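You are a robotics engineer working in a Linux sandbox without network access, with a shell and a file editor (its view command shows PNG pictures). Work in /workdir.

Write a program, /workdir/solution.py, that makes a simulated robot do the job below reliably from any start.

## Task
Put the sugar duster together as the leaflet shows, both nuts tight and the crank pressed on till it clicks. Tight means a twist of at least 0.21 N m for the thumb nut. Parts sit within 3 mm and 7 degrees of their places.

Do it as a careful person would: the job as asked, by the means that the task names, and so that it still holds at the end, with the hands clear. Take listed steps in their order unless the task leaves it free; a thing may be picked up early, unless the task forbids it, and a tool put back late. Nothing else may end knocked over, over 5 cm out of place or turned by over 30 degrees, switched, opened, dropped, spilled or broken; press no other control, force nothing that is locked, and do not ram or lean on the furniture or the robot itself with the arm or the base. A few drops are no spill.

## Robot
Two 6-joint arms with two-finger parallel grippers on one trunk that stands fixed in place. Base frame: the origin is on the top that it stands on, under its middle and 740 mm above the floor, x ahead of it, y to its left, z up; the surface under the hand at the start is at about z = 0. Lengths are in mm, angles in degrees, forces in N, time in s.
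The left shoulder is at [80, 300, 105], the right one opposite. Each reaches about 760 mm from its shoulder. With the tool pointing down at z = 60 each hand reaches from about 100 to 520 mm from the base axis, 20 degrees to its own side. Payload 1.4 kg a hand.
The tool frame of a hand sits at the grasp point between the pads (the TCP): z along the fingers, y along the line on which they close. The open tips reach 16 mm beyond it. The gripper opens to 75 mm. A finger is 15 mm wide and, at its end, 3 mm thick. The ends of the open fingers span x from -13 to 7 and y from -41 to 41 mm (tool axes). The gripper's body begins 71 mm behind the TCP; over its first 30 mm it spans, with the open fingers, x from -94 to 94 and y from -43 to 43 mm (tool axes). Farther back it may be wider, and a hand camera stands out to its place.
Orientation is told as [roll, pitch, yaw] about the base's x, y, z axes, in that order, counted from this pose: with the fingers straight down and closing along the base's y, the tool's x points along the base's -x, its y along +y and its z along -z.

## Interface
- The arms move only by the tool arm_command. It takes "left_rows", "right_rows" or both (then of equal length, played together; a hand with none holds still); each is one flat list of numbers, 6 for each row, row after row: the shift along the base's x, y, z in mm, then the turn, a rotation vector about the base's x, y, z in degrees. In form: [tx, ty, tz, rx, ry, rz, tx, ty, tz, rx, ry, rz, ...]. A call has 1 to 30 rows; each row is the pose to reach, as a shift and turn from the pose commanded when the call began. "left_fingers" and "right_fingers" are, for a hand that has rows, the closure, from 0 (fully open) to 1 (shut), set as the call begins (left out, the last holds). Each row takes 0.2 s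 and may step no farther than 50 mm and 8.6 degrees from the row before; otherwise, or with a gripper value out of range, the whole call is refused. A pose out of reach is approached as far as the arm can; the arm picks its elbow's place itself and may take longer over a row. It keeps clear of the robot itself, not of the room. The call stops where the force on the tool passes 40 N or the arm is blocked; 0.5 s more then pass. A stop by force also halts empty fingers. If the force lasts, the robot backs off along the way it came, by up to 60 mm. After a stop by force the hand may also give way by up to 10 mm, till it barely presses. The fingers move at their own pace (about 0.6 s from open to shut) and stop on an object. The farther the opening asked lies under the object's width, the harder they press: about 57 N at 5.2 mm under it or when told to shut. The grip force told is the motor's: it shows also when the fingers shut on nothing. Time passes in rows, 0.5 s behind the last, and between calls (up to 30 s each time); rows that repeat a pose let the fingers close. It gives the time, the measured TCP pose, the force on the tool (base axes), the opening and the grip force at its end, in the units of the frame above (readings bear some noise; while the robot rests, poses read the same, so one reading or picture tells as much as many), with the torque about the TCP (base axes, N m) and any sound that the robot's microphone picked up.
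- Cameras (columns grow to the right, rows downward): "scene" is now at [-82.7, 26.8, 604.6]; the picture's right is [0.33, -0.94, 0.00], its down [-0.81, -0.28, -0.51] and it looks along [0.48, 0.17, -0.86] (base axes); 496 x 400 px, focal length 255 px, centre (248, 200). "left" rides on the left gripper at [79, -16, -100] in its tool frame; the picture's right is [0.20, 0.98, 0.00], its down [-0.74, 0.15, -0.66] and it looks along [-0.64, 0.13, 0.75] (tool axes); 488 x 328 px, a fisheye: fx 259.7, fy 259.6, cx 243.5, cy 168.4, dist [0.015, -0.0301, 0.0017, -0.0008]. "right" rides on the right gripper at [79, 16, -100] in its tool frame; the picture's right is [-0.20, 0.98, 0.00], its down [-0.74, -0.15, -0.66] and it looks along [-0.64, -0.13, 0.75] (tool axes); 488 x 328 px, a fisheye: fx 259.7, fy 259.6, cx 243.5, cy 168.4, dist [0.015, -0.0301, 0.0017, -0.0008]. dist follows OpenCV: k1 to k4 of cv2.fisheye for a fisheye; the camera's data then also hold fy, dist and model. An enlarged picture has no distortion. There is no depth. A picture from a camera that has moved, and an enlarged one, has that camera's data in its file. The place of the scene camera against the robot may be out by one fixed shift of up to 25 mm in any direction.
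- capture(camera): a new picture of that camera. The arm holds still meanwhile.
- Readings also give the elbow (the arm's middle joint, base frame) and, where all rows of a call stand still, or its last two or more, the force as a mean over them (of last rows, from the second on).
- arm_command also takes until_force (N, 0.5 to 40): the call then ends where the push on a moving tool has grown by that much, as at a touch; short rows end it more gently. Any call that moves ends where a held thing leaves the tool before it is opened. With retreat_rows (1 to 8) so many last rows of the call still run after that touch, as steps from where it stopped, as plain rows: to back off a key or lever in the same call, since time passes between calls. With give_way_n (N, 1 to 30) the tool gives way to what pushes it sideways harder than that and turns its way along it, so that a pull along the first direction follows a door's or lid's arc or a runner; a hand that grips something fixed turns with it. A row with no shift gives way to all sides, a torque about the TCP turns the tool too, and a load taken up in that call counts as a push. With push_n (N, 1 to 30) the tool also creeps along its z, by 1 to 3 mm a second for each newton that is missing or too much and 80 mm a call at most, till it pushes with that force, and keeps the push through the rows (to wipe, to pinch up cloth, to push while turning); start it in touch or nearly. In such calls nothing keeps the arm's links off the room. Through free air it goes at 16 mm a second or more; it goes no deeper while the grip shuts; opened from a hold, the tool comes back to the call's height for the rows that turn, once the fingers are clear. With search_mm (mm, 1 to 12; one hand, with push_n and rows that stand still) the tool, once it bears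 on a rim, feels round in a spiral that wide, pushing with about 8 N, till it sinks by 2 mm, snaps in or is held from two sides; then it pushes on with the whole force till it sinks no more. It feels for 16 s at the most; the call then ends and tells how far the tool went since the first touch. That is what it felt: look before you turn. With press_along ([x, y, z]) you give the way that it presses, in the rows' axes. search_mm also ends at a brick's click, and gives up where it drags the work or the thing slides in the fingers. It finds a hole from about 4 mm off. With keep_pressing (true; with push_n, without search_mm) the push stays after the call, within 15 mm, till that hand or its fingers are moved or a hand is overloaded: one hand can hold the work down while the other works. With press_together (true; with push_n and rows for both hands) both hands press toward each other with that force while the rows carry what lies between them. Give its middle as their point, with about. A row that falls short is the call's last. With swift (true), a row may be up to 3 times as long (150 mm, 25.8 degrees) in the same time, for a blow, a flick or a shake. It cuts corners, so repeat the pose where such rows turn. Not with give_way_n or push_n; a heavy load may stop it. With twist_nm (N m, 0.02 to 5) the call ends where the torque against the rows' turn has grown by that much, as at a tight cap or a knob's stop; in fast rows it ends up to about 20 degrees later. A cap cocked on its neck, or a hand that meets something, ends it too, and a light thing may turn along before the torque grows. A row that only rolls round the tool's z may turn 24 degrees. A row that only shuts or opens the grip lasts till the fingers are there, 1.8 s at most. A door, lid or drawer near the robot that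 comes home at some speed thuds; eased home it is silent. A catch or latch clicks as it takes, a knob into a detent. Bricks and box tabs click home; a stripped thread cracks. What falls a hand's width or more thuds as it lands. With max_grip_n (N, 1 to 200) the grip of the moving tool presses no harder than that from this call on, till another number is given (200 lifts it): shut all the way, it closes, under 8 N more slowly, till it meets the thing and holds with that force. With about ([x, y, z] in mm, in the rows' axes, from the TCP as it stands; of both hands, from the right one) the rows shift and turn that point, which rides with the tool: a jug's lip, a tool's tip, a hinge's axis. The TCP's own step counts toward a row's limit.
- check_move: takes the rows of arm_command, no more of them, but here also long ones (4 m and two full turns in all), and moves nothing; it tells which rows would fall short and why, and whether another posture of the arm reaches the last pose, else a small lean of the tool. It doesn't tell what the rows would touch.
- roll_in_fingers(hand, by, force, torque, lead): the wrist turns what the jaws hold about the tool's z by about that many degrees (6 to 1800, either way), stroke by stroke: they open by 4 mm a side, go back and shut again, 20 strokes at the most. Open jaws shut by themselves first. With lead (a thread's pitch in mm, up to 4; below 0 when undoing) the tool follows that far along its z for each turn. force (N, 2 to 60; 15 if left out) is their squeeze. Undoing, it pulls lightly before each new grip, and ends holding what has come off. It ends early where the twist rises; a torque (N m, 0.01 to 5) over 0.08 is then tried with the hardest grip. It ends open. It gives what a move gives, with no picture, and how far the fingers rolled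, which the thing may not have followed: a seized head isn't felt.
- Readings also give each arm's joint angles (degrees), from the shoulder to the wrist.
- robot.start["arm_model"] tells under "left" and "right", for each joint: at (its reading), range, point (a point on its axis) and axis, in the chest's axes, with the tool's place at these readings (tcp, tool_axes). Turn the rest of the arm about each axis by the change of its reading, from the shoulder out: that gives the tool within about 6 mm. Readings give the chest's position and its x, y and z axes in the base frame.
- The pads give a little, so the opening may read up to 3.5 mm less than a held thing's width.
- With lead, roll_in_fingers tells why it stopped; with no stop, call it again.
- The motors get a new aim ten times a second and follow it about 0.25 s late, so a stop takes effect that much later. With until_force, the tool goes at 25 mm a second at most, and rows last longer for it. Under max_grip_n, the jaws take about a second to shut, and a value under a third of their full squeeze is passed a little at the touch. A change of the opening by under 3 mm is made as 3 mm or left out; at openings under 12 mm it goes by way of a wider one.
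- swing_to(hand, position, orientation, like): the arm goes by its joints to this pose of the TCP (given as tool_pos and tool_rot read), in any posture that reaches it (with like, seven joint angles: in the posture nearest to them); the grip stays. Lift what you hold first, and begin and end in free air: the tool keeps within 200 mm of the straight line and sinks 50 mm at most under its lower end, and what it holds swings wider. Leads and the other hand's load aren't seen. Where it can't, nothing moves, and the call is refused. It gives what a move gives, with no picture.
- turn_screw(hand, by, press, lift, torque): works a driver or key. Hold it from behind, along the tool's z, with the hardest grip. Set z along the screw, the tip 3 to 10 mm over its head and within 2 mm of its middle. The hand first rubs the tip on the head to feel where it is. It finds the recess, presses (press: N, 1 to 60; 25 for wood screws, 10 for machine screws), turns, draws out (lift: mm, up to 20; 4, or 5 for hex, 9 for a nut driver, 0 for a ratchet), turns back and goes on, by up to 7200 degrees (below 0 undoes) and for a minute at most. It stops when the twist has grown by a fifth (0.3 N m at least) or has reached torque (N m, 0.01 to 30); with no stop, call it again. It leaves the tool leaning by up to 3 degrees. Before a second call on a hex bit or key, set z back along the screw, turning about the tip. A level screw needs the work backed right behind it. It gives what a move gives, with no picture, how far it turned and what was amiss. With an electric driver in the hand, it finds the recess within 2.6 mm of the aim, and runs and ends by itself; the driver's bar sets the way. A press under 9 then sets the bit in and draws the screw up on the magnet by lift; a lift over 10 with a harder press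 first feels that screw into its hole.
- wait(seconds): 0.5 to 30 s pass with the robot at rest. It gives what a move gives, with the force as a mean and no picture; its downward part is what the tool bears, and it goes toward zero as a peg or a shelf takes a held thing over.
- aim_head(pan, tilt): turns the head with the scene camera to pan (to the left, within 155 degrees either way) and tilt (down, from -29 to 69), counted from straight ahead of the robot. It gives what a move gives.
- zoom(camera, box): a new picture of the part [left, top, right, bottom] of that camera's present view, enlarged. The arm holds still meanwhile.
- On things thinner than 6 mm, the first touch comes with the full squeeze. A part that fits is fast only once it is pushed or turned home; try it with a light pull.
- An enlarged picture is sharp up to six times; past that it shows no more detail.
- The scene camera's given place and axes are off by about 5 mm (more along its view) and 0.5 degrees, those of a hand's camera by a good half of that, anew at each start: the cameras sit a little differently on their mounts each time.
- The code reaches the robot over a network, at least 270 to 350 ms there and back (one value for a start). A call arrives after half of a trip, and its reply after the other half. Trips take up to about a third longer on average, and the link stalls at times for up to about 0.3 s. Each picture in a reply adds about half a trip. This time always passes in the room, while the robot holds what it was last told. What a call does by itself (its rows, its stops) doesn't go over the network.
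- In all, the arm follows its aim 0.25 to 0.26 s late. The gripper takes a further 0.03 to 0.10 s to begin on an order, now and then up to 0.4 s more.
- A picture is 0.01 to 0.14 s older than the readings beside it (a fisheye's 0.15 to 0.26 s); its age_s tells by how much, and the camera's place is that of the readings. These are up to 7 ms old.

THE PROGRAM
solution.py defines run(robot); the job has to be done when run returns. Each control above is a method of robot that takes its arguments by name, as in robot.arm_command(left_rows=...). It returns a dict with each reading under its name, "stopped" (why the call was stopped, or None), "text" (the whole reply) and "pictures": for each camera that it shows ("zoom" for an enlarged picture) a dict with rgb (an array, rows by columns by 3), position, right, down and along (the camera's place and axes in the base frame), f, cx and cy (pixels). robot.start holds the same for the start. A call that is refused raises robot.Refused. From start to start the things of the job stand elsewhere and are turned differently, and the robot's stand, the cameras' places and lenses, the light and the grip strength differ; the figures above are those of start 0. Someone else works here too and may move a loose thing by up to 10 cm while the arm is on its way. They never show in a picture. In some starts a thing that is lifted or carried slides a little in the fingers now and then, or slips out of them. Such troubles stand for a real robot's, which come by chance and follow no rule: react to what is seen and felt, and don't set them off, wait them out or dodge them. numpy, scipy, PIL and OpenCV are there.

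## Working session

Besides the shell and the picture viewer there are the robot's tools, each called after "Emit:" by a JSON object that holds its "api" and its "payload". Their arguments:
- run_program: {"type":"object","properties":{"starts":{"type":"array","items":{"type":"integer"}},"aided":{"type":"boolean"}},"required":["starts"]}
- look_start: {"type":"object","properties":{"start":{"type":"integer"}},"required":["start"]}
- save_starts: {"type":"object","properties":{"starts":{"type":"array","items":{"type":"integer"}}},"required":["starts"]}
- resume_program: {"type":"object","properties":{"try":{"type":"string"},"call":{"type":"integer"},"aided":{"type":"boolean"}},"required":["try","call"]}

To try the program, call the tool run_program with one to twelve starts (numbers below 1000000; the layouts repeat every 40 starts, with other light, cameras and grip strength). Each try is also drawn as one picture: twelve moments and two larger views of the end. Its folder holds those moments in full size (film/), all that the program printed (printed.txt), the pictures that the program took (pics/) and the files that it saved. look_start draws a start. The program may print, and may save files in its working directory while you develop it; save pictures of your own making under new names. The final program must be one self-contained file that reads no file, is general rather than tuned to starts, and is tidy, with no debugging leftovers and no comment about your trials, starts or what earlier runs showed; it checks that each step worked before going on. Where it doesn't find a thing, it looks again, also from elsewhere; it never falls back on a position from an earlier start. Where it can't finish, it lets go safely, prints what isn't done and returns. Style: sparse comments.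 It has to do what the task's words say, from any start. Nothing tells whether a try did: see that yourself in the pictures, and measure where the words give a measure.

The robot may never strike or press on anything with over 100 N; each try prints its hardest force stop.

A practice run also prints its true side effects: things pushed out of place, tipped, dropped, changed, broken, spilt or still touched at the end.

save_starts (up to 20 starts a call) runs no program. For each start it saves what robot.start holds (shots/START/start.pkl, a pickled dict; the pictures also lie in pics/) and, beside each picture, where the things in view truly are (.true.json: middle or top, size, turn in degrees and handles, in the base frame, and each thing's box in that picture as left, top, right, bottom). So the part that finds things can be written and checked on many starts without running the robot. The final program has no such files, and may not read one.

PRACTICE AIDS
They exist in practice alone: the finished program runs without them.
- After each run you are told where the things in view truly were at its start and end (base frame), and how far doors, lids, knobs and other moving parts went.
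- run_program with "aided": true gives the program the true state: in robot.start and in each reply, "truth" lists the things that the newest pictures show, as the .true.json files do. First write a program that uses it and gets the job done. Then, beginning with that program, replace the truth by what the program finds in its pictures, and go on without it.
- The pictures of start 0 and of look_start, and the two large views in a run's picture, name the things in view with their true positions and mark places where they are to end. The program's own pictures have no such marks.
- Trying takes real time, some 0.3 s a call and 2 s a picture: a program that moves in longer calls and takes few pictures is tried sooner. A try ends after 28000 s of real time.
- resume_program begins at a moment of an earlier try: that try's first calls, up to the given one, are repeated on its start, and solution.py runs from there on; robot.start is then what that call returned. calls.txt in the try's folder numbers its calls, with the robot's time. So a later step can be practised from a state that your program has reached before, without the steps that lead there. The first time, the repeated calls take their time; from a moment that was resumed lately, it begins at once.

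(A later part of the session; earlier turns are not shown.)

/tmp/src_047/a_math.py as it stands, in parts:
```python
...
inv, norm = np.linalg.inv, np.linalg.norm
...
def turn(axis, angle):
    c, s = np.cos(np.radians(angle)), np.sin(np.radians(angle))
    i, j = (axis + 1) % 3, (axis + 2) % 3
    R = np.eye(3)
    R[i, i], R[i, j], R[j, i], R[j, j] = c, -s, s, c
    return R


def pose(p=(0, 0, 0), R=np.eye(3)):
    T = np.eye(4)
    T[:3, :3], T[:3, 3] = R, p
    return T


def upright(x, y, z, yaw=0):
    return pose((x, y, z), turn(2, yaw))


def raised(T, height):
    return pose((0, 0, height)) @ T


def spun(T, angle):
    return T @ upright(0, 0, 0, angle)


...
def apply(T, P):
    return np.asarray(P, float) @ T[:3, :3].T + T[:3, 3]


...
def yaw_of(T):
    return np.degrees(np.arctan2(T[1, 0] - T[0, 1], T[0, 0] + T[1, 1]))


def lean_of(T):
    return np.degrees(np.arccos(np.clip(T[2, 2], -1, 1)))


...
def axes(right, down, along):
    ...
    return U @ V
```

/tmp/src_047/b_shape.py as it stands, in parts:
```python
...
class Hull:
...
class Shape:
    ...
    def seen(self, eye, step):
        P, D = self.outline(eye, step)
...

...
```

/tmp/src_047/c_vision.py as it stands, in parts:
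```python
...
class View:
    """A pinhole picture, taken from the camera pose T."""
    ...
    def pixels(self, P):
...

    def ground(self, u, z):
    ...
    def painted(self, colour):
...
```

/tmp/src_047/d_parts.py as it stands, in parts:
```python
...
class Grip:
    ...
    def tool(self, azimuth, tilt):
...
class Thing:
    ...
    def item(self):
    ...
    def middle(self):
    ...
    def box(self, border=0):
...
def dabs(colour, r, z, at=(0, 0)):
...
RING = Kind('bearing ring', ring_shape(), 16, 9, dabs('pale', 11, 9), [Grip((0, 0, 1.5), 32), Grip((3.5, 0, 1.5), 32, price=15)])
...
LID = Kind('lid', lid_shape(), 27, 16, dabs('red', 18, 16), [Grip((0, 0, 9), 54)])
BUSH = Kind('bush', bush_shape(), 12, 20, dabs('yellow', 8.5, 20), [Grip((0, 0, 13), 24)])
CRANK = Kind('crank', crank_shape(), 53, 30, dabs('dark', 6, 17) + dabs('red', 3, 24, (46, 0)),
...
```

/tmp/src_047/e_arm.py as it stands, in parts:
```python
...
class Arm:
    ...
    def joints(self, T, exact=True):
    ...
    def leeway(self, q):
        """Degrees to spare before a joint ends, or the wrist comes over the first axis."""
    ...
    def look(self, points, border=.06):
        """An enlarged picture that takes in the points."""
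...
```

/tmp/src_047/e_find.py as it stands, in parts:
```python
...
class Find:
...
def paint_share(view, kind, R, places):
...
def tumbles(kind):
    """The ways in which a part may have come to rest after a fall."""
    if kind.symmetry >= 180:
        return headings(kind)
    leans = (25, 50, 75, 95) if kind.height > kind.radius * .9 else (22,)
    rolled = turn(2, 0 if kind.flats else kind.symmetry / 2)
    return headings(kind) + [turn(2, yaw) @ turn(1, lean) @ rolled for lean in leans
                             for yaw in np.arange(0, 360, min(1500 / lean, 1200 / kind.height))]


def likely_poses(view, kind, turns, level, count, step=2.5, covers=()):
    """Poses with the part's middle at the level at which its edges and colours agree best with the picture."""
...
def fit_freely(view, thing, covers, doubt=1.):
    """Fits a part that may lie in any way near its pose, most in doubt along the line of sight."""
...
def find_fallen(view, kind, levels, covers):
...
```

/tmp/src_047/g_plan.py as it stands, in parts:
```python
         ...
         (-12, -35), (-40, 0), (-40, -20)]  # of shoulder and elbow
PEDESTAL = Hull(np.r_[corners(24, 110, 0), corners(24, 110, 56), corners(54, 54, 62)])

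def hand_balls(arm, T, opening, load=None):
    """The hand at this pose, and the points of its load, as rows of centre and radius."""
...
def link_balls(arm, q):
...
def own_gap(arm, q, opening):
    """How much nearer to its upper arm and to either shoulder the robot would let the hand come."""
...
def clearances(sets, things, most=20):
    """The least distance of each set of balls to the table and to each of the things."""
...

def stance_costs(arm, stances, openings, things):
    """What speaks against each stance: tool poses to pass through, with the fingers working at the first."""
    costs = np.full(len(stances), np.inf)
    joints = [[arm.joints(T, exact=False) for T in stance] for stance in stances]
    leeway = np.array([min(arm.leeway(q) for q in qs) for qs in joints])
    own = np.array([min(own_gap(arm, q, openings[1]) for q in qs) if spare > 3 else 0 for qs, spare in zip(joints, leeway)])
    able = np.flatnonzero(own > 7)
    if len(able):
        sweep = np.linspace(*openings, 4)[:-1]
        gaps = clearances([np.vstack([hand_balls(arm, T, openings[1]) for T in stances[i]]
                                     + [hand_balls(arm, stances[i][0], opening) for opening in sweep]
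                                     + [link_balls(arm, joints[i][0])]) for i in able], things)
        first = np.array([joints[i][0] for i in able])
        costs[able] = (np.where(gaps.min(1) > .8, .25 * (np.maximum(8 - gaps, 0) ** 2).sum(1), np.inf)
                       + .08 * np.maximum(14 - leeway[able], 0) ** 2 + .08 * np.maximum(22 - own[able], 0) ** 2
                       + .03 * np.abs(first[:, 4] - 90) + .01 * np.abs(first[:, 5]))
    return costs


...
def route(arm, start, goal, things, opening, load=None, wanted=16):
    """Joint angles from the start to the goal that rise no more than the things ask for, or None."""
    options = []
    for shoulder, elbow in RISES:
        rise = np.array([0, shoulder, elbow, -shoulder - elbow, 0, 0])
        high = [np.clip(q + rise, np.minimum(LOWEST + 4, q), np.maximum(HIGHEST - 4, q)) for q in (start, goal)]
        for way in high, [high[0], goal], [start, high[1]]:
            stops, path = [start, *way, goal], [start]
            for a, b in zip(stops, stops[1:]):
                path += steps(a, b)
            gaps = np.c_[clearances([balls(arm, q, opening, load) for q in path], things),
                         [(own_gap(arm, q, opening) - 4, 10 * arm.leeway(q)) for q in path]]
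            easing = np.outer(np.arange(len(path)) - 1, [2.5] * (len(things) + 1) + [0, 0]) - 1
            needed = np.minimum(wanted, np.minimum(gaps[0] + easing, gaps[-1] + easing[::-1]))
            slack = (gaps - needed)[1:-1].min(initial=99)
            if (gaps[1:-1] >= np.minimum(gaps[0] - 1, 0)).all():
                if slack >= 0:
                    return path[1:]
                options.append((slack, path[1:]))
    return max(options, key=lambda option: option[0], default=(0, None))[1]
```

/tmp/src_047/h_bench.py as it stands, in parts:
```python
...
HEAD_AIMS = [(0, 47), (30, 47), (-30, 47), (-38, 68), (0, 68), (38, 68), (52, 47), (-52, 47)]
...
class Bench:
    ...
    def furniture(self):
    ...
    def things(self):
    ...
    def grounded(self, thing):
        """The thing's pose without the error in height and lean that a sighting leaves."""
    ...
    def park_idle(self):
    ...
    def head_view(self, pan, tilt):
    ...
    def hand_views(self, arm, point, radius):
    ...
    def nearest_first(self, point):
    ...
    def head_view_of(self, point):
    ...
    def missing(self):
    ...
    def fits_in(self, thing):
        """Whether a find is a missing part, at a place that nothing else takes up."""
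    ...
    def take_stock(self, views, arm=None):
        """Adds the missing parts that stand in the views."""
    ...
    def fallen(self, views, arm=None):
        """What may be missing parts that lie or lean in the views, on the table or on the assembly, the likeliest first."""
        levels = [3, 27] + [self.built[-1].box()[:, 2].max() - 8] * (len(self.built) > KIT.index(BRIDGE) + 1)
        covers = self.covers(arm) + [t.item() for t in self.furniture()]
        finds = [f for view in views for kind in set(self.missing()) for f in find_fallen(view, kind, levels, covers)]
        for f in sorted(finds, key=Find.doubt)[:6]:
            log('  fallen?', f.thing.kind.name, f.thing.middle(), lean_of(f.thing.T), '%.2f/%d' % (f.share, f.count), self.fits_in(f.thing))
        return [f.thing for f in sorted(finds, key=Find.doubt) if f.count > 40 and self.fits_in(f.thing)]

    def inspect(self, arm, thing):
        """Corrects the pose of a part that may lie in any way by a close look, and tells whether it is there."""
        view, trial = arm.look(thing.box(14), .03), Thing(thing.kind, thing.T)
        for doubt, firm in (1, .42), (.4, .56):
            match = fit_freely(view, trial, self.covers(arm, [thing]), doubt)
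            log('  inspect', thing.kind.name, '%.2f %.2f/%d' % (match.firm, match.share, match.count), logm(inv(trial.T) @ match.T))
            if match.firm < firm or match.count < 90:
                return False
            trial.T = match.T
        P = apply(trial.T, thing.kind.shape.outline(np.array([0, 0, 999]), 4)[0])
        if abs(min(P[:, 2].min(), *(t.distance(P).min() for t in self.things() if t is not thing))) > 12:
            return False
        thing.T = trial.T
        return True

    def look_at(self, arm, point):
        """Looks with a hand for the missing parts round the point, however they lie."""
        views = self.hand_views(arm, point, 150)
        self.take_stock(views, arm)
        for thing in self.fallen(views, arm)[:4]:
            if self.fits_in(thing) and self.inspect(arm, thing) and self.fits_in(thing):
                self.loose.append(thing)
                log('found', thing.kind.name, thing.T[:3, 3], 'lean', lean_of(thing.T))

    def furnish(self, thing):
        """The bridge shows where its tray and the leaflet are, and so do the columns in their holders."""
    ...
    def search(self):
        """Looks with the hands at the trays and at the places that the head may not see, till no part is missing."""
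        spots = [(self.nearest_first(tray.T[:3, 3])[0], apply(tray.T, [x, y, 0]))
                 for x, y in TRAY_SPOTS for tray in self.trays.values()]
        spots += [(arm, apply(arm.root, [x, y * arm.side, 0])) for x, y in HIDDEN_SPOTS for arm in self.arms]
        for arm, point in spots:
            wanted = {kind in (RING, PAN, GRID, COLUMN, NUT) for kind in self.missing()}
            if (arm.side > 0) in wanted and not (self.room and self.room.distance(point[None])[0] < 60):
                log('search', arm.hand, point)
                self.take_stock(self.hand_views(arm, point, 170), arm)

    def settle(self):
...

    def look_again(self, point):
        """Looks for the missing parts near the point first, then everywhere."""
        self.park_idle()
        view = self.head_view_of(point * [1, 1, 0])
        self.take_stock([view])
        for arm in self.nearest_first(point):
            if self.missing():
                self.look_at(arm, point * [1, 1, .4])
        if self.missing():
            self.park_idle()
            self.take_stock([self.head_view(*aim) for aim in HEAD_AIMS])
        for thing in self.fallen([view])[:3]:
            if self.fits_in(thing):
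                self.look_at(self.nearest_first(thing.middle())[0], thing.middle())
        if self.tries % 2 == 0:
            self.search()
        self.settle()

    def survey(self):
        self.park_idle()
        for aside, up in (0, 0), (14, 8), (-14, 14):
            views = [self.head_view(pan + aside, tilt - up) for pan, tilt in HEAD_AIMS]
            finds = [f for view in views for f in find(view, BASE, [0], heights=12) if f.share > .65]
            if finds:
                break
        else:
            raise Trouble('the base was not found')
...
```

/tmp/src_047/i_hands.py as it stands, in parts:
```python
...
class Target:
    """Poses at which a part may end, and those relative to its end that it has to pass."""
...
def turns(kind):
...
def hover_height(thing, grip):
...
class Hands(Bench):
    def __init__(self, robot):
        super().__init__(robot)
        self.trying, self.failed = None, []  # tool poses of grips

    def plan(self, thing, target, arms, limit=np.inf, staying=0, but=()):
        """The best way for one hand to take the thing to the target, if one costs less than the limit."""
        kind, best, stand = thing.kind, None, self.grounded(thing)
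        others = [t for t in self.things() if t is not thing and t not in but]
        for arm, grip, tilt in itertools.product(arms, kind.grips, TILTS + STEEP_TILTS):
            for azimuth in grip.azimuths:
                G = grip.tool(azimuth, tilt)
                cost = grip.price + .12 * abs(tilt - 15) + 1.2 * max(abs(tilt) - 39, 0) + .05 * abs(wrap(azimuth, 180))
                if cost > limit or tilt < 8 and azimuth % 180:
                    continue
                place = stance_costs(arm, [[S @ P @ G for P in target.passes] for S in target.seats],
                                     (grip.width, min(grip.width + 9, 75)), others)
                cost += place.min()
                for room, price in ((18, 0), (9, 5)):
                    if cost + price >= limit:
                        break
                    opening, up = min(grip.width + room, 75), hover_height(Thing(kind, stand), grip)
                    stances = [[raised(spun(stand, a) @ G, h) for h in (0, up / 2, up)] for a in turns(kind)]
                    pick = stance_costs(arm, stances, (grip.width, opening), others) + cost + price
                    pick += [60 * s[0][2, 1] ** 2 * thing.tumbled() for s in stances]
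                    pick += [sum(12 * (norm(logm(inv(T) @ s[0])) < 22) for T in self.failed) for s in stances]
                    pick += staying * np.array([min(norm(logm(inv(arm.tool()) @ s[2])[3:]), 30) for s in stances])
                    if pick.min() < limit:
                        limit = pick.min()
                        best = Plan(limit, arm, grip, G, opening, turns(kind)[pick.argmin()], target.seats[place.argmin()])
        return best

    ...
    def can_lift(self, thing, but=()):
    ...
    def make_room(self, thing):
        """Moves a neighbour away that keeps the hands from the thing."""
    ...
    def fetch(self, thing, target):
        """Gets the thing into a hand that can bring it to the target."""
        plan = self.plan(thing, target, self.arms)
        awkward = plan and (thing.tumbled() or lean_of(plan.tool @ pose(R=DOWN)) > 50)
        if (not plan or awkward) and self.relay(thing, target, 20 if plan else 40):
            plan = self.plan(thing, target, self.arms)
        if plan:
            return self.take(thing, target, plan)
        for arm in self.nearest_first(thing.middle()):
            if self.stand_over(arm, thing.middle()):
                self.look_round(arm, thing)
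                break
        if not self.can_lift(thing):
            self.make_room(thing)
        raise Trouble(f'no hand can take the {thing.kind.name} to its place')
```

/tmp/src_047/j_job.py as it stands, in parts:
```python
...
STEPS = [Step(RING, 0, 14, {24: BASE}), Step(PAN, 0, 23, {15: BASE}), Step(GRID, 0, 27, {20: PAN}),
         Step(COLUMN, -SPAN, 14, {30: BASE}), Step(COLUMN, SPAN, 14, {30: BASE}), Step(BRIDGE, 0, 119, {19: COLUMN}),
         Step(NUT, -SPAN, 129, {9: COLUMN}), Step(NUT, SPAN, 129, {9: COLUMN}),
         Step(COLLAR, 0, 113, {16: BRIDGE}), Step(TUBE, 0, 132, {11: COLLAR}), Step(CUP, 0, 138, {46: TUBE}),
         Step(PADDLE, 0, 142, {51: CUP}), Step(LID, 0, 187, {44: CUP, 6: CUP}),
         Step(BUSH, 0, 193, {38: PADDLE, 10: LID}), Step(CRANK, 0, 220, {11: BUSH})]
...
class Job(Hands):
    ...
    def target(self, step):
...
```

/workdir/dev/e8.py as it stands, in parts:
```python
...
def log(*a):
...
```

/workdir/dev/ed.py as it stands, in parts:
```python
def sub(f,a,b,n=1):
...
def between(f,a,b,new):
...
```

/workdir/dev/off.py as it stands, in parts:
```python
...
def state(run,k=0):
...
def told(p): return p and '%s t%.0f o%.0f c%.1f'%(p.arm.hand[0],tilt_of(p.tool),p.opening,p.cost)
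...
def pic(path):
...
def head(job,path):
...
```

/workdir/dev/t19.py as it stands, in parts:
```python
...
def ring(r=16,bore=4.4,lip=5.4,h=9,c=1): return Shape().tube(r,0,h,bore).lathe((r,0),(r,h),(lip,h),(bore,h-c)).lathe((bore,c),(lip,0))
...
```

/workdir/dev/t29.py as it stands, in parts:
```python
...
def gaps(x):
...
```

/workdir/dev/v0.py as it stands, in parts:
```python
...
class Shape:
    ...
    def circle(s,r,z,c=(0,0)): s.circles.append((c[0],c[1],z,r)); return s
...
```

View /workdir/m1.png

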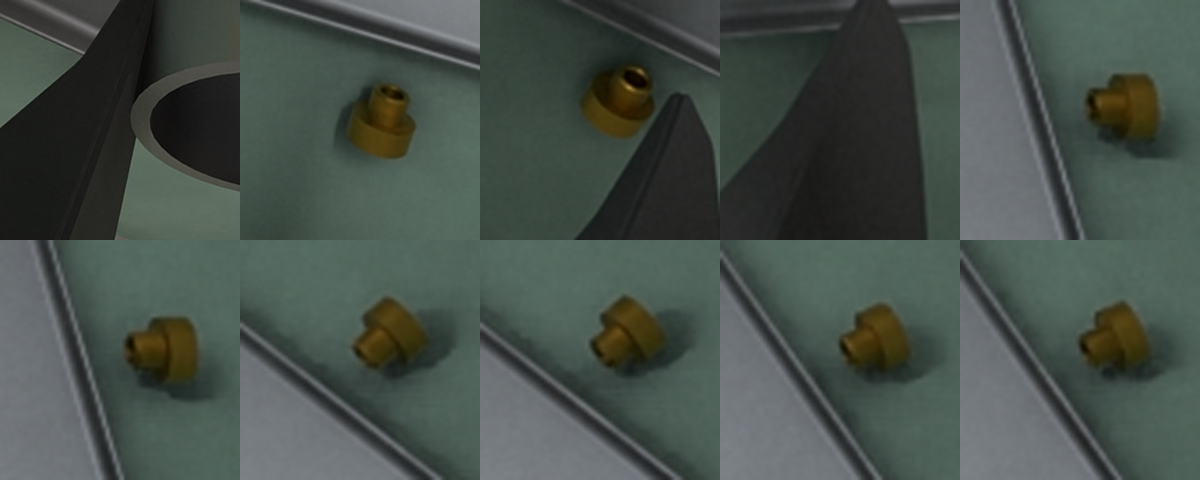

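```bash
cd /workdir; cat > /tmp/t12.py <<'EOF'
exec(open('/workdir/dev/off.py').read())
job=state('047_start42',1); ring=[t for t in job.loose if t.kind is RING][0]; ring.T=upright(133,311,0)
others=[t for t in job.things() if t is not ring]
for t in job.things():
    if norm((t.T-ring.T)[:2,3])<330: print(t.kind.name,t.T[:3,3].round(),round(yaw_of(t.T)))
print(job.arms[0].errors)
stand=job.grounded(ring); 
for grip in RING.grips:
 up=hover_height(Thing(RING,stand),grip)
 for arm in job.arms:
  for tilt in (-45,-41,-38,-34,-31,-28,-24,-20,-16,43,48):
   G=grip.tool(0,tilt); rows=[]
   for a in range(0,360,5):
    st=[raised(spun(stand,a)@G,h) for h in (0,up/2,up)]
    lee=min(arm.leeway(arm.joints(T,False)) for T in st)
    if lee<3: continue
    own=min(own_gap(arm,arm.joints(T,False),41) for T in st)
    g=clearances([np.vstack([hand_balls(arm,T,41) for T in st]+[link_balls(arm,arm.joints(st[0]))])],others)[0]
    rows.append((round(float(min(own-7,g.min()-.8)),1),a,round(lee),round(own),[(n,round(float(x),1)) for n,x in zip(['table']+[t.kind.name for t in others],g) if x<6]))
   if rows and max(rows)[0]>-15: print(grip.at[0],arm.hand,tilt,max(rows))
EOF
python3 /tmp/t12.py; ls runs/047_start42/pics | tail -12; cat runs/047_start42/calls.txt | tail -8 | cut -c1-200
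```

```text
shoulder [ 57. 303.  -1.] 0
pan tray [366. 491.   0.] 0
thumb nut [326. 381.   4.] 0
catch pan [278. 539.   4.] 0
thumb nut [429. 399.   4.] 0
bearing ring [133. 311.   0.] 0
base [318. 182.   0.] 78
[ 0.12  0.53 -1.48  0.58 -1.06  0.88 -2.73  2.99 -1.44  0.06 -0.95 -0.    1.13 -1.01  1.64  0.03  0.18  0.09]
0 left -41 (-12.6, 65, 13, -4, [('table', 0.0), ('shoulder', 0.9), ('pan tray', -11.8)])
0 left -38 (-6.4, 45, 12, 1, [('table', 1.5), ('shoulder', 5.6), ('pan tray', -5.6)])
0 left -34 (-5.1, 40, 13, 2, [('table', 1.5), ('pan tray', 2.5)])
0 left -31 (-6.6, 40, 14, 0, [('table', 1.5)])
0 left -28 (-7.9, 40, 14, -1, [('table', 1.5), ('shoulder', 2.1)])
0 left -24 (-8.8, 45, 15, -2, [('table', 1.5), ('shoulder', -0.9)])
0 left -20 (-9.4, 45, 16, -2, [('table', 1.5), ('shoulder', -4.9)])
0 left -16 (-9.9, 45, 17, -3, [('table', 1.5), ('shoulder', -7.4)])
3.5 left -45 (-14.3, 75, 13, -7, [('table', -8.4), ('shoulder', 1.4), ('pan tray', -9.5), ('catch pan', 1.4)])
3.5 left -41 (-12.6, 70, 13, -5, [('table', 0.0), ('shoulder', 2.1), ('pan tray', -11.8)])
3.5 left -38 (-6.4, 50, 12, 1, [('table', 1.5), ('pan tray', -5.6)])
3.5 left -34 (-3.8, 40, 13, 3, [('table', 1.5), ('pan tray', 2.5)])
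3.5 left -31 (-5.4, 45, 14, 2, [('table', 1.5)])
3.5 left -28 (-5.9, 45, 15, 1, [('table', 1.5)])
3.5 left -24 (-6.6, 45, 16, 0, [('table', 1.5), ('shoulder', 0.6)])
3.5 left -20 (-7.2, 45, 16, 0, [('table', 1.5), ('shoulder', -3.8)])
3.5 left -16 (-8.8, 45, 17, -2, [('table', 1.5), ('shoulder', -6.7)])
117_zoom.json
117_zoom.png
121_zoom.json
121_zoom.png
125_zoom.json
125_zoom.png
129_zoom.json
129_zoom.png
134_zoom.json
134_zoom.png
138_zoom.json
138_zoom.png
105 373.6 s aim_head
106 373.9 s zoom
107 389.3 s arm_command
108 392.0 s arm_command
109 392.3 s zoom
110 394.4 s arm_command
111 401.3 s arm_command
112 403.9 s arm_command
```

View /workdir/runs/047_start42/film.png

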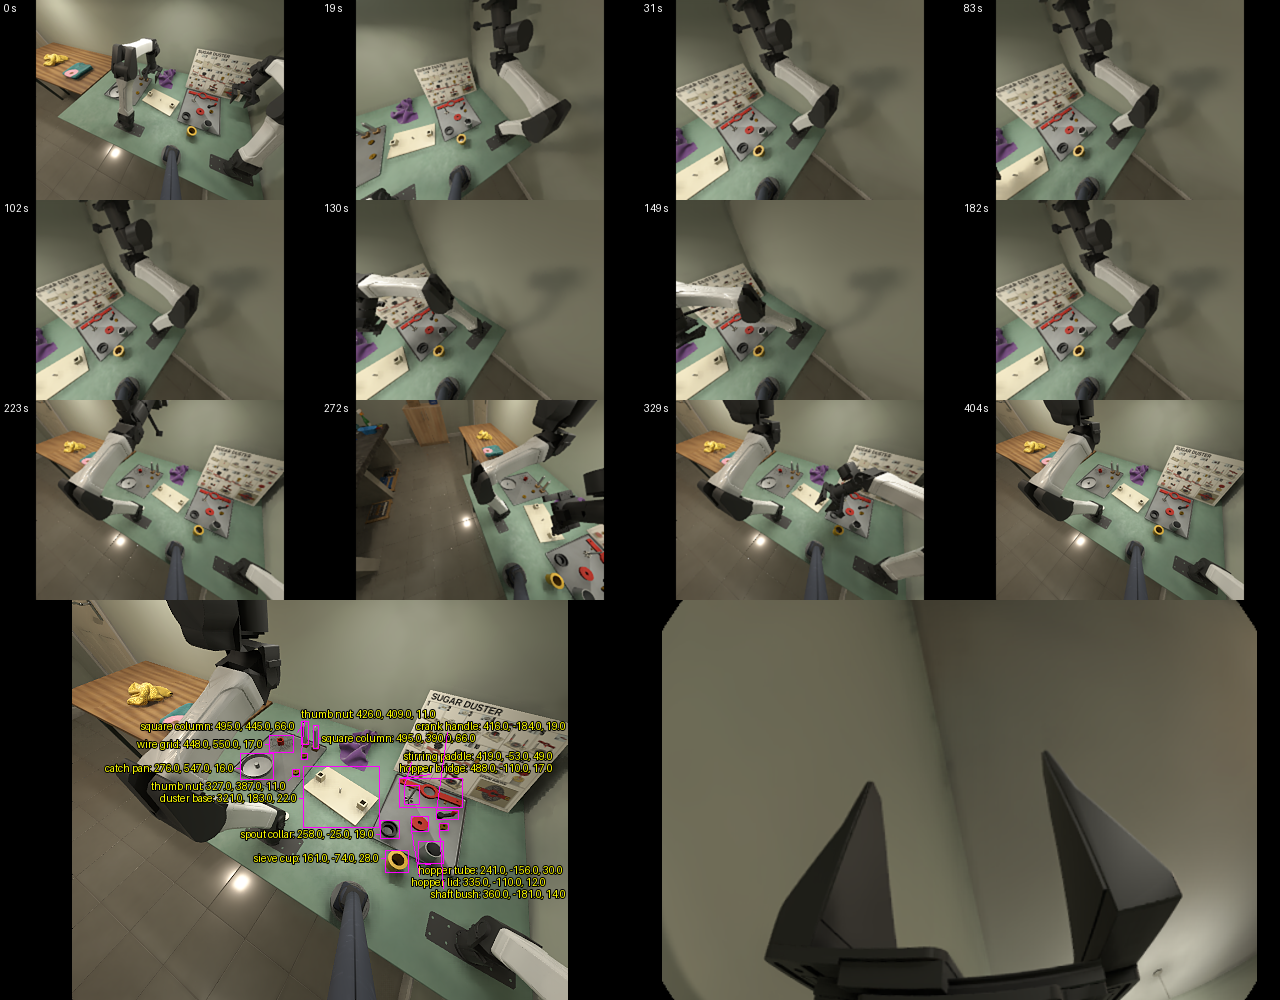

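```bash
cd /workdir; grep -l check_move dev/*.py; for f in $(grep -l check_move dev/*.py | tail -2); do echo "## $f"; cat $f | head -40; done; ls dev
```

```text
dev/e12.py
## dev/e12.py
def check(robot,arm,qs):
    start=arm.chain(arm.aim)[0]; rows=[]
    for q in qs:
        T=arm.chain(q)[0]; rows+=[*(T-start)[:3,3].tolist(),*logm(T@inv(start))[3:].tolist()]
    return np.array(qs),robot.check_move(left_rows=rows)['text']
def run(robot):
    job=Job(robot); rng=np.random.default_rng(1); out=[]; out2=[]
    P=np.array([0,-30,105,-60,90,0.])
    arm=job.arms[1]; arm.follow(list(np.linspace(arm.q,P,32)),learn=False)
    arm=job.arms[0]; arm.follow(list(np.linspace(arm.q,[0,15,100,55,90,0],12)),learn=False); arm.anchor()
    while len(out)<250:
        h=rng.uniform(-60,90); z=rng.uniform(15,70) if len(out)<170 else rng.uniform(70,420); tilt=rng.uniform(-26,50); az=rng.uniform(-180,180)
        R=tool_axes(az,tilt); u=np.array([np.cos(np.radians(h)),np.sin(np.radians(h)),0])
        qs=[arm.solve(pose(u*r+[0,0,z],R)) for r in np.arange(220,39,-9.)]; k=0
        while k<len(qs) and arm.leeway(qs[k])>1 and arm.chain(qs[k])[1][4][1]<170: k+=1
        if k<18: continue
        out.append(check(robot,arm,list(np.linspace(arm.aim,qs[0],9)[1:-1])+qs[:k]))
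    arm.grip(30)
    for qs,t in pickle.load(open('/workdir/runs/029_start2/checks.pkl','rb'))[:150]: out2.append(check(robot,arm,qs))
    pickle.dump((out,out2),open('checks.pkl','wb'))
dbg.py
drv.py
e1.py
e10.py
e11.py
e12.py
e2.py
e3.py
e4.py
e5.py
e6.py
e7.py
e8.py
e9.py
ed.py
feas.py
fr.py
geo.py
geo2.py
k0.py
k1.py
lg.sh
lib.py
mock.py
mont.py
off.py
resume.txt
sends.py
stat.py
stat2.py
stop.txt
strip.py
t1.py
t10.py
t11.py
t12.py
t13.py
t14.py
t15.py
t16.py
t17.py
t18.py
t19.py
t2.py
t20.py
t21.py
t22.py
t23.py
t24.py
t25.py
t26.py
t27.py
t28.py
t29.py
t3.py
t30.py
t31.py
t32.py
t33.py
t34.py
t35.py
t36.py
t4.py
t5.py
t6.py
t7.py
t8.py
t9.py
v0.py
```

```bash
cd /workdir; cat > /tmp/e3.py <<'EOF'
exec(open('/workdir/dev/ed.py').read())
# bolder plans where there is none
sub('g_plan.py',"def stance_costs(arm, stances, openings, things):","def stance_costs(arm, stances, openings, things, margin=7):")
sub('g_plan.py',"if spare > 3 else 0 for qs","if spare > 3 else -99 for qs")
sub('g_plan.py',"able = np.flatnonzero(own > 7)","able = np.flatnonzero(own > margin)")
sub('g_plan.py',"""            if (gaps[1:-1] >= np.minimum(gaps[0] - 1, 0)).all():
""","""            least = np.minimum(gaps[0] - 1, 0)
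            least[-2] = min(least[-2], gaps[-1, -2] - 1)
            if (gaps[1:-1] >= least).all():
""")
sub('i_hands.py',"""        self.trying, self.failed = None, []  # tool poses of grips
""","""        self.trying, self.failed = None, []  # tool poses of grips
        self.margin = MARGIN
""")
sub('i_hands.py',"stances, (grip.width, opening), others) + cost + price","stances, (grip.width, opening), others, self.margin) + cost + price")
sub('g_plan.py',"margin=7):","margin=MARGIN):")
sub('g_plan.py',"PEDESTAL = Hull(","MARGIN = 7  # to where the robot holds a hand back from its own body\nPEDESTAL = Hull(")
sub('i_hands.py',"""        if not self.can_lift(thing):
            self.make_room(thing)
""","""        if not self.can_lift(thing):
            self.make_room(thing)
            self.margin -= 6
""")
sub('j_job.py',"            self.trying, self.failed = None, []\n","            self.trying, self.failed, self.margin = None, [], MARGIN\n")
# lying parts anywhere
between('h_bench.py',"    def look_at(self, arm, point):","        self.take_stock(views, arm)",'''    def look_at(self, arm, point, radius=150):
        """Looks with a hand for the missing parts round the point, however they lie."""
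        views = self.hand_views(arm, point, radius)
''')
sub('h_bench.py',"                self.take_stock(self.hand_views(arm, point, 170), arm)\n","                self.look_at(arm, point, 170)\n")
EOF
python3 /tmp/e3.py && ./build.sh dev/drv.py dev/e8.py; cat > /tmp/t15.py <<'EOF'
exec(open('/workdir/dev/off.py').read())
job=state('047_start62',0); run='047_start62'
calls=open('/workdir/runs/%s/calls.txt'%run).read().split('\n')
fs=sorted(glob.glob('/workdir/runs/%s/pics/*_zoom.png'%run),key=lambda f:int(os.path.basename(f).split('_')[0]))
covers=job.covers()+[t.item() for t in job.furniture()]
for f in fs[:8]+fs[20:26]:
    v=head(job,f) if pic(f)['rgb'].shape[0]==400 else None
    if v is None:
        p=pic(f); v=View(p,pose(p['position'],axes(p['right'],p['down'],p['along'])))
    t=time.time(); F=find_fallen(v,BUSH,[3],covers)
    print(os.path.basename(f),v.size,v.pixels(np.array([345,-271,11.])).round(),round(time.time()-t,1),[(x.thing.middle().round().tolist(),round(lean_of(x.thing.T)),round(x.share,2),x.count) for x in sorted(F,key=Find.doubt)[:4]])
EOF
python3 /tmp/t15.py; sed -n 1,164p src/c_vision.py | sed -n 60,164p
```

```text
006_zoom.png [496 400] [462. 290.] 1.5 [([343.0, -275.0, 13.0], 94, np.float64(0.59), 37), ([343.0, -275.0, 13.0], 51, np.float64(0.59), 39), ([343.0, -279.0, 14.0], 74, np.float64(0.47), 34)]
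008_zoom.png [496 400] [721. 456.] 0.8 []
011_zoom.png [496 400] [239. 247.] 1.4 [([336.0, -276.0, 13.0], 25, np.float64(0.6), 35), ([338.0, -272.0, 13.0], 26, np.float64(0.55), 31), ([341.0, -279.0, 12.0], 50, np.float64(0.52), 31), ([340.0, -273.0, 13.0], 51, np.float64(0.49), 39)]
013_zoom.png [496 400] [176.   6.] 1.6 [([338.0, -275.0, 13.0], 50, np.float64(0.52), 21)]
015_zoom.png [496 400] [469.  47.] 1.9 [([345.0, -275.0, 13.0], 50, np.float64(0.52), 31), ([345.0, -271.0, 13.0], 95, np.float64(0.46), 37)]
018_zoom.png [496 400] [745. 262.] 0.9 []
020_zoom.png [496 400] [969. 727.] 0.7 []
023_zoom.png [496 400] [ 76. 273.] 1.3 [([332.0, -273.0, 14.0], 24, np.float64(0.58), 31), ([338.0, -274.0, 13.0], 50, np.float64(0.45), 31)]
065_zoom.png [488 488] [ 193. -207.] 0.8 []
067_zoom.png [488 488] [ -54. -501.] 0.9 []
070_zoom.png [488 488] [ 87. 292.] 1.9 []
072_zoom.png [488 488] [278. 155.] 2.1 [([355.0, -275.0, 14.0], 94, np.float64(0.47), 59)]
075_zoom.png [488 488] [  -20. -1540.] 2.0 [([99.0, 8.0, 13.0], 75, np.float64(0.48), 29)]
081_zoom.png [496 400] [695. 350.] 1.1 []
            alike = [edge & (np.abs(np.cos(angle - k * np.pi / 8)) > .94) for k in range(8)]
            self.maps = np.array([cv2.distanceTransform((~a).astype(np.uint8), cv2.DIST_L2, 3) for a in alike])
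        return self.maps

    def edges_near(self, u, n, reach):
        """Offsets along n and strengths of the three best edges at each point."""
        steps = np.arange(-reach - 1, reach + 1.01, .5)
        X, Y = ((u[:, i, None] + n[:, i, None] * steps).astype(np.float32) for i in (0, 1))
        gx, gy = (cv2.remap(g, X, Y, cv2.INTER_CUBIC) for g in (self.gx, self.gy))
        nx, ny = n[:, 0, None, None], n[:, 1, None, None]
        a, along = np.sqrt(((gx * nx + gy * ny) ** 2).mean(2)), np.sqrt(((gy * nx - gx * ny) ** 2).mean(2))
        m = a[:, 1:-1]
        peak = np.where((m > a[:, :-2]) & (m >= a[:, 2:]) & (m > 1.2) & (along[:, 1:-1] < .5 * m + .3), m, 0)
        i, k = np.arange(len(u))[:, None], np.argsort(-peak, axis=1)[:, :3]
        bend = np.minimum(a[i, k] - 2 * a[i, k + 1] + a[i, k + 2], -1e-6)
        return np.where(peak[i, k] > 0, steps[k + 1] + .25 * (a[i, k] - a[i, k + 2]) / bend, 1e3), peak[i, k]


def slopes(gx, gy):
    xx, yy, xy = (gx * gx).mean(2), (gy * gy).mean(2), (gx * gy).mean(2)
    return .5 * np.arctan2(2 * xy, xx - yy), np.sqrt((xx + yy) / 2 + np.hypot((xx - yy) / 2, xy))


@dataclass
class Match:
    T: np.ndarray
    share: float = 0.
    count: int = 0
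    information: np.ndarray = None
    firm: float = 0.  # the share that lies on strong edges

    def found(self, share=.5, count=30):
        return self.share > share and self.count > count


class Fit:
    """Finds the pose T of a rigid group of (shape, pose in the group) behind (shape, world pose) covers."""

    def __init__(self, view, group, T, cov, covers=()):
        self.view, self.group, self.prior, self.cov, self.covers = view, group, T, cov, list(covers)
        self.weight = inv(cov)

    def visible(self, T, spacing):
        eye = self.view.T[:3, 3]
        step = spacing * norm(eye - T[:3, 3]) / self.view.f
        parts = [(shape.outline(apply(inv(T @ S), eye), step), S) for shape, S in self.group]
        P = np.vstack([apply(S, p) for (p, _), S in parts])
        D = np.vstack([d @ S[:3, :3].T for (_, d), S in parts])
        W = apply(T, P)
        keep = np.flatnonzero(self.view.inside(self.view.pixels(W)))
        for shape, S in [(shape, T @ S) for shape, S in self.group] + self.covers:
            S = inv(S)
            keep = keep[~shape.hides(apply(S, eye), apply(S, W[keep]))]
        return P[keep], D[keep]

    def search(self, seed):
        T, view, rng = self.prior, self.view, np.random.default_rng(seed)
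        P, D = self.visible(T, 5)
        if len(P) < 12:
            return T
        some = rng.permutation(len(P))[:160]
        P, D = P[some], D[some]
        way = view.directions(apply(T, P), D @ T[:3, :3].T)
        best, cov = np.zeros((1, 6)), self.cov
        for cap in (24, 14, 9, 6, 4, 3):
            X = np.r_[best, rng.multivariate_normal(best[:10].mean(0), cov, 1200 if len(best) == 1 else 400)]
            R = T[:3, :3] @ Rotation.from_rotvec(X[:, 3:], degrees=True).as_matrix()
            u = view.pixels(P @ R.transpose(0, 2, 1) + apply(T, X[:, :3])[:, None])
            miss = np.minimum(view.lookup(view.edge_maps(), u, .7 * cap, way) / cap, 1)
            best = X[np.argsort(miss.mean(1) + .002 * ((X @ self.weight) * X).sum(1))[:24]]
            cov = 1.3 * np.cov(best.T) + 1e-3 * self.cov
        return T @ expm(best[0])

    def refine(self, T):
        view = self.view
        slack = max(1, .25 * view.f / norm(view.T[:3, 3] - T[:3, 3]))
        for reach, sigma in ((6, 3), (4, 1.5), (3, .8 * slack), (1 + slack, .6 * slack)):
            P, D = self.visible(T, 4)
            if len(P) < 12:
                return Match(T)
            u, n = view.across(apply(T, P), D @ T[:3, :3].T)
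            offsets, strengths = view.edges_near(u, n, reach)
            rows = np.arange(len(P))
            for _ in range(4):
                E = offsets - ((view.pixels(apply(T, P)) - u) * n).sum(1)[:, None]
                W = np.minimum(strengths / 6, 1) / (1 + (E / sigma) ** 2) ** 2
                e, w = E[rows, W.argmax(1)], .2 * W.max(1)
                S = inv(view.T) @ T
                C = apply(S, P)
                g = np.c_[n, -(n * C[:, :2]).sum(1) / C[:, 2]] * view.f / C[:, 2:] @ S[:3, :3]
                J = np.c_[g, np.radians(np.cross(P, g))]
                H = (J.T * w) @ J
                T = T @ expm(np.linalg.solve(H + self.weight, (J.T * w) @ e + self.weight @ logm(inv(T) @ self.prior)))
        met = np.abs(e) < slack
        return Match(T, met.mean(), len(P), H, np.mean(met & (strengths[rows, W.argmax(1)] > 2.5)))

    def best(self, enough=.75, tries=3):
        found = []
        for seed in range(tries):
            found.append(self.refine(self.search(seed)))
            if found[-1].share > enough:
                break
        return max(found, key=lambda match: match.share * min(match.count, 40))
```

```bash
cd /workdir; cat > /tmp/t16.py <<'EOF'
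exec(open('/workdir/dev/off.py').read())
job=state('047_start62',0); run='047_start62'; ims=[]
for n in ('072','1180','574','006','011'):
    f='/workdir/runs/%s/pics/%s_zoom.png'%(run,n); p=pic(f)
    v=View(p,pose(p['position'],axes(p['right'],p['down'],p['along'])))
    out=[]
    u0=v.pixels(np.array([345,-271,11.])); y=v.painted('yellow').copy(); Y,X=np.nonzero(y); k=np.hypot(X-u0[0],Y-u0[1])<45; u=np.array([[X[k].mean(),Y[k].mean()]])
    mid=v.ground(u,12)[0]
    for lean in (50,65,78,90,105,120):
        ms=[]
        for yaw in range(0,360,15):
            R=turn(2,yaw)@turn(1,lean); m=fit_freely(v,Thing(BUSH,pose(mid-R[:,2]*10,R)),[],.5); ms.append((m.share,m.count,yaw,lean_of(m.T),m))
        b=max(ms,key=lambda t:t[0]); out.append(b); print(n,lean,[round(float(x),2) for x in b[:4]],paint_share(v,BUSH,b[4].T[:3,:3],b[4].T[None,:3,3]))
    m=max(out,key=lambda t:t[0])[4]; P,_=BUSH.shape.seen(apply(inv(m.T),v.T[:3,3]),1); U=v.pixels(apply(m.T,P)); s=v.f/norm(v.T[:3,3]-mid); h=int(22*s); x0,y0=(u[0]-h).astype(int)
    im=cv2.resize(p['rgb'][max(y0,0):y0+2*h,max(x0,0):x0+2*h],(260,260),interpolation=cv2.INTER_CUBIC)
    for a,b in (U-[x0,y0]+.5)*260/(2*h): cv2.circle(im,(int(a),int(b)),1,(255,0,255),-1)
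    ims.append(im)
Image.fromarray(np.hstack(ims)).save('/workdir/m1.png')
EOF
python3 /tmp/t16.py; sed -n 1,58p src/c_vision.py
```

```text
072 50 [0.32, 53.0, 270.0, 49.3] [0.75]
072 65 [0.32, 57.0, 0.0, 64.94] [0.62]
072 78 [0.44, 57.0, 270.0, 78.31] [0.5]
072 90 [0.64, 59.0, 270.0, 91.24] [0.25]
072 105 [0.35, 60.0, 330.0, 105.03] [0.25]
072 120 [0.32, 59.0, 270.0, 119.58] [0.5]
1180 50 [0.4, 48.0, 150.0, 49.34] [0.75]
1180 65 [0.32, 53.0, 90.0, 63.97] [0.62]
1180 78 [0.58, 53.0, 270.0, 79.6] [0.62]
1180 90 [0.63, 54.0, 270.0, 88.54] [1.]
1180 105 [0.41, 54.0, 75.0, 105.28] [0.62]
1180 120 [0.38, 52.0, 75.0, 119.51] [0.62]
574 50 [0.65, 51.0, 240.0, 50.13] [1.]
574 65 [0.4, 45.0, 150.0, 64.71] [0.88]
574 78 [0.43, 54.0, 270.0, 77.57] [0.75]
574 90 [0.7, 54.0, 270.0, 90.09] [1.]
574 105 [0.39, 54.0, 90.0, 104.8] [0.62]
574 120 [0.4, 52.0, 285.0, 120.16] [0.75]
006 50 [0.48, 31.0, 120.0, 50.03] [0.75]
006 65 [0.48, 31.0, 150.0, 64.85] [0.75]
006 78 [0.41, 34.0, 150.0, 77.77] [0.62]
006 90 [0.42, 36.0, 165.0, 90.02] [0.5]
006 105 [0.37, 38.0, 165.0, 105.16] [0.5]
006 120 [0.44, 39.0, 300.0, 119.99] [0.75]
011 50 [0.59, 32.0, 135.0, 49.79] [0.88]
011 65 [0.51, 39.0, 270.0, 65.25] [0.38]
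011 78 [0.53, 36.0, 270.0, 77.83] [0.5]
011 90 [0.44, 36.0, 150.0, 89.92] [0.62]
011 105 [0.53, 38.0, 75.0, 104.72] [0.5]
011 120 [0.45, 38.0, 300.0, 120.14] [0.75]
# ---------------------------------------------------------------- fitting shapes to pictures

class View:
    """A pinhole picture, taken from the camera pose T."""

    def __init__(self, picture, T):
        self.rgb, self.f, self.T = np.asarray(picture['rgb']), picture['f'], T
        self.centre = np.array([picture['cx'], picture['cy']]) - .5
        self.size = np.array(self.rgb.shape[1::-1])
        self.image = cv2.GaussianBlur(self.rgb.astype(np.float32), (0, 0), .8)
        self.gx = cv2.Sobel(self.image, -1, 1, 0, scale=1 / 8)
        self.gy = cv2.Sobel(self.image, -1, 0, 1, scale=1 / 8)
        self.maps, self.colours = None, None

    def pixels(self, P):
        C = (P - self.T[:3, 3]) @ self.T[:3, :3]
        return C[..., :2] / np.maximum(C[..., 2:], 1) * self.f + self.centre

    def ground(self, u, z):
        rays = np.c_[(u - self.centre) / self.f, np.ones(len(u))] @ self.T[:3, :3].T
        return self.T[:3, 3] + rays * (z - self.T[2, 3]) / np.minimum(rays[:, 2:], -1e-6)

    def inside(self, u, border=3):
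        return ((u > border) & (u < self.size - 1 - border)).all(-1)

    def across(self, P, D):
        u = self.pixels(P)
        t = self.pixels(P + .05 * D) - u
        return u, np.c_[-t[:, 1], t[:, 0]] / (norm(t, axis=1)[:, None] + 1e-12)

    def lookup(self, table, u, outside, *layer):
        shown = self.inside(u, 0)
        u = np.where(shown[..., None], u + .5, 0).astype(int)
        return np.where(shown, table[(*layer, u[..., 1], u[..., 0])], outside)

    def directions(self, P, D):
        n = self.across(P, D)[1]
        return np.round(np.arctan2(n[:, 1], n[:, 0]) * 8 / np.pi).astype(int) % 8

    def painted(self, colour):
        if self.colours is None:
            r, g, b = np.log(self.image + 8).transpose(2, 0, 1)
            red, yellow = (r - g > .5) & (b - g < .3), (b - g < -.42) & (r - g <= .5) & (r - g > -.1)
            plain, light = ~red & ~yellow & (r - g > -.17) & (b - g < .3), g - np.median(g)
            self.colours = dict(red=red, yellow=yellow, plain=plain, dark=plain & (light < -.2), pale=plain & (light > 0))
        return self.colours[colour]

    def tints(self, P):
        """The colours at these points, with little weight on their brightness."""
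        u = np.clip(self.pixels(P) + .5, 0, self.size - 1).astype(int)
        r, g, b = np.log(self.image[u[:, 1], u[:, 0]] + 8).T
        return np.c_[r - g, b - g, .1 * g]

    def edge_maps(self):
        """Distance to the nearest edge, for each of eight edge directions."""
        if self.maps is None:
            angle, strength = slopes(self.gx, self.gy)
            dx, dy = ((16 * strength * f(angle)).astype(np.int16) for f in (np.cos, np.sin))
```

View /workdir/m1.png

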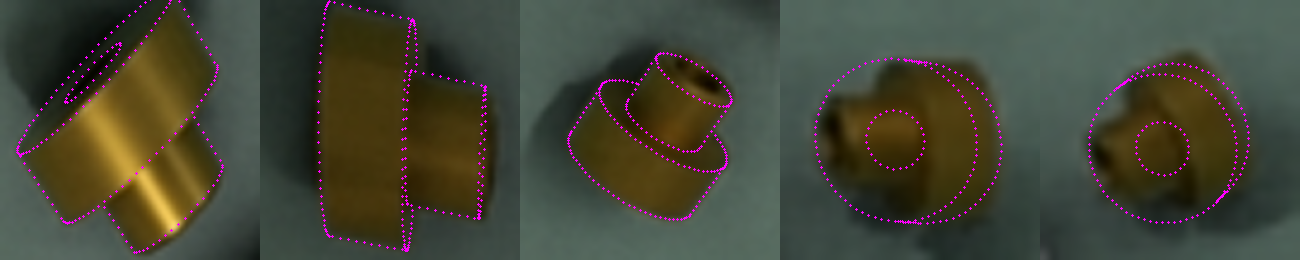

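```bash
cd /workdir; cat > /tmp/e4.py <<'EOF'
exec(open('/workdir/dev/ed.py').read())
sub('e_find.py',"leans = (25, 50, 75, 95) if","leans = (25, 48, 68, 80, 91) if")
sub('e_find.py',"min(1500 / lean, 1200 / kind.height)","min(1350 / lean, 1200 / kind.height)")
sub('d_parts.py',"dabs('yellow', 8.5, 20)","dabs('yellow', 8, 15)")
sub('h_bench.py',"if f.count > 40 and self.fits_in(f.thing)]","if f.count > 28 and self.fits_in(f.thing)]")
between('h_bench.py',"        view, trial = arm.look(thing.box(14), .03), Thing(thing.kind, thing.T)","        P = apply(trial.T,","""        kind, view, covers = thing.kind, arm.look(thing.box(14), .03), self.covers(arm, [thing])
        guesses = [thing.T] + likely_poses(view, kind, tumbles(kind), thing.middle()[2], 5, 8, covers)
        for doubt, firm in (.8, .42), (.4, .56):
            matches = [fit_freely(view, Thing(kind, T), covers, doubt) for T in guesses]
            match = max(matches, key=lambda m: m.firm * (m.count > 90))
            log('  inspect', kind.name, ['%.2f %.2f/%d' % (m.firm, m.share, m.count) for m in matches], match.T[:3, 3], lean_of(match.T))
            if match.firm < firm or match.count <= 90:
                return False
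            guesses = [match.T]
        trial = Thing(kind, match.T)
""")
sub('h_bench.py',"""        for thing in self.fallen(views, arm)[:4]:
            if self.fits_in(thing) and""","""        for thing in self.fallen(views, arm)[:3]:
            if self.fits_in(thing) and""")
sub('h_bench.py',"""        return [f.thing for f in sorted(finds, key=Find.doubt) if f.count > 28 and self.fits_in(f.thing)]
""","""        things = []
        for f in sorted(finds, key=Find.doubt):
            twin = any(t.kind is f.thing.kind and norm(t.middle() - f.thing.middle()) < 14 for t in things)
            if f.count > 28 and self.fits_in(f.thing) and not twin:
                things.append(f.thing)
        return things
""")
between('h_bench.py',"    def look_again(self, point):","    def survey(self):",'''    def look_for_fallen(self, views):
        """Looks closely at what may be missing parts in the head's views."""
        for thing in self.fallen(views)[:4]:
            for arm in self.nearest_first(thing.middle()):
                if self.fits_in(thing) and self.look_at(arm, thing.middle(), 70):
                    break

    def look_again(self, point):
        """Looks for the missing parts near the point first, then everywhere."""
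        self.park_idle()
        views = [self.head_view_of(point * [1, 1, 0])]
        self.take_stock(views)
        for arm in self.nearest_first(point):
            if self.missing():
                self.look_at(arm, point * [1, 1, .4], 150)
        if self.missing():
            self.park_idle()
            views += [self.head_view(*aim) for aim in HEAD_AIMS]
            self.take_stock(views[1:])
            self.look_for_fallen(views)
        if self.tries % 2 == 0:
            self.search()
        self.settle()

''')
sub('h_bench.py',"def look_at(self, arm, point, radius=150):","def look_at(self, arm, point, radius):")
sub('h_bench.py','''however they lie."""
        views = self.hand_views''','''however they lie. Tells if it could."""
        views = self.hand_views''')
sub('h_bench.py',"""                log('found', thing.kind.name, thing.T[:3, 3], 'lean', lean_of(thing.T))
""","""                log('found', thing.kind.name, thing.T[:3, 3], 'lean', lean_of(thing.T))
        return bool(views)
""")
sub('h_bench.py',"""        self.search()
        for tray in self.trays.values():
            self.see_tray""","""        self.search()
        self.look_for_fallen(views)
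        for tray in self.trays.values():
            self.see_tray""")
EOF
python3 /tmp/e4.py && ./build.sh dev/drv.py dev/e8.py; python3 /tmp/t15.py | cut -c1-250; cat > /tmp/t17.py <<'EOF'
exec(open('/workdir/dev/off.py').read())
job=state('047_start62',1); job.margin=7; job.failed=[]
R=turn(2,270)@turn(1,90); bush=Thing(BUSH,pose(np.array([345,-271,12])-R[:,2]*10,R)); job.loose.append(bush)
t=time.time(); print(told(job.can_lift(bush)), told(job.plan(bush,job.target(STEPS[13]),job.arms)),time.time()-t)
for x,y in ((200,-200),(230,-280),(220,0),(250,-100),(400,-300),(130,-130)):
    rest=Target([spun(upright(x,y,0),a) for a in turns(BUSH)],[pose(),pose((0,0,24))]); print(x,y,told(job.plan(bush,rest,job.arms)))
arm=job.arms[1]; others=[t for t in job.things() if t is not bush]
for grip in BUSH.grips:
 for tilt in (31,39,45.5,52,56,60):
   G=grip.tool(0,tilt); rows=[]
   for a in turns(BUSH):
    st=[raised(spun(bush.T,a)@G,h) for h in (0,17,34)]
    lee=min(arm.leeway(arm.joints(T,False)) for T in st)
    if lee<3: continue
    g=clearances([np.vstack([hand_balls(arm,T,33) for T in st]+[link_balls(arm,arm.joints(st[0]))])],others)[0]
    rows.append((round(float(g.min()),1),a,round(lee),st[0][:3,2].round(2),[(n,round(float(x),1)) for n,x in zip(['table']+[t.kind.name for t in others],g) if x<6]))
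   if rows: print(tilt,max(rows,key=lambda r:r[0]))
EOF
python3 /tmp/t17.py
```

```text
006_zoom.png [496 400] [462. 290.] 1.7 [([343.0, -275.0, 13.0], 91, np.float64(0.61), 36), ([343.0, -275.0, 13.0], 48, np.float64(0.46), 35)]
008_zoom.png [496 400] [721. 456.] 0.9 []
011_zoom.png [496 400] [239. 247.] 1.5 [([341.0, -278.0, 12.0], 48, np.float64(0.52), 31), ([342.0, -279.0, 13.0], 80, np.float64(0.47), 36)]
013_zoom.png [496 400] [176.   6.] 1.7 [([341.0, -272.0, 14.0], 80, np.float64(0.52), 25), ([338.0, -276.0, 13.0], 68, np.float64(0.52), 25)]
015_zoom.png [496 400] [469.  47.] 2.1 [([345.0, -272.0, 13.0], 48, np.float64(0.59), 34), ([344.0, -275.0, 12.0], 48, np.float64(0.58), 31), ([344.0, -276.0, 13.0], 69, np.float64(0.52), 40), ([339.0, -274.0, 12.0], 25, np.float64(0.49), 35)]
018_zoom.png [496 400] [745. 262.] 1.2 []
020_zoom.png [496 400] [969. 727.] 1.0 []
023_zoom.png [496 400] [ 76. 273.] 1.5 [([338.0, -275.0, 14.0], 47, np.float64(0.47), 32), ([335.0, -270.0, 13.0], 24, np.float64(0.45), 33)]
065_zoom.png [488 488] [ 193. -207.] 1.2 []
067_zoom.png [488 488] [ -54. -501.] 1.2 []
070_zoom.png [488 488] [ 87. 292.] 2.4 [([346.0, -264.0, 14.0], 24, np.float64(0.48), 44)]
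072_zoom.png [488 488] [278. 155.] 2.4 [([356.0, -264.0, 12.0], 92, np.float64(0.66), 59), ([356.0, -275.0, 12.0], 89, np.float64(0.51), 59)]
075_zoom.png [488 488] [  -20. -1540.] 2.6 []
081_zoom.png [496 400] [695. 350.] 1.3 []
None None 1.2616660594940186
200 -200 None
230 -280 None
220 0 None
250 -100 None
400 -300 None
130 -130 None
31 (-84.5, np.int64(60), 14, array([ 0.45,  0.86, -0.26]), [('table', -46.7), ('room', -84.5)])
39 (-86.5, np.int64(345), 10, array([-0.16,  0.78, -0.61]), [('table', -27.0), ('room', -86.5)])
45.5 (-70.7, np.int64(75), 11, array([ 0.69,  0.7 , -0.18]), [('table', -36.0), ('room', -70.7)])
52 (-50.4, np.int64(75), 11, array([ 0.76,  0.62, -0.2 ]), [('table', -32.4), ('room', -50.4)])
56 (-38.2, np.int64(75), 7, array([ 0.8 ,  0.56, -0.21]), [('table', -30.2), ('room', -38.2)])
60 (-28.0, np.int64(75), 4, array([ 0.84,  0.5 , -0.22]), [('table', -28.0), ('room', -26.0)])
```

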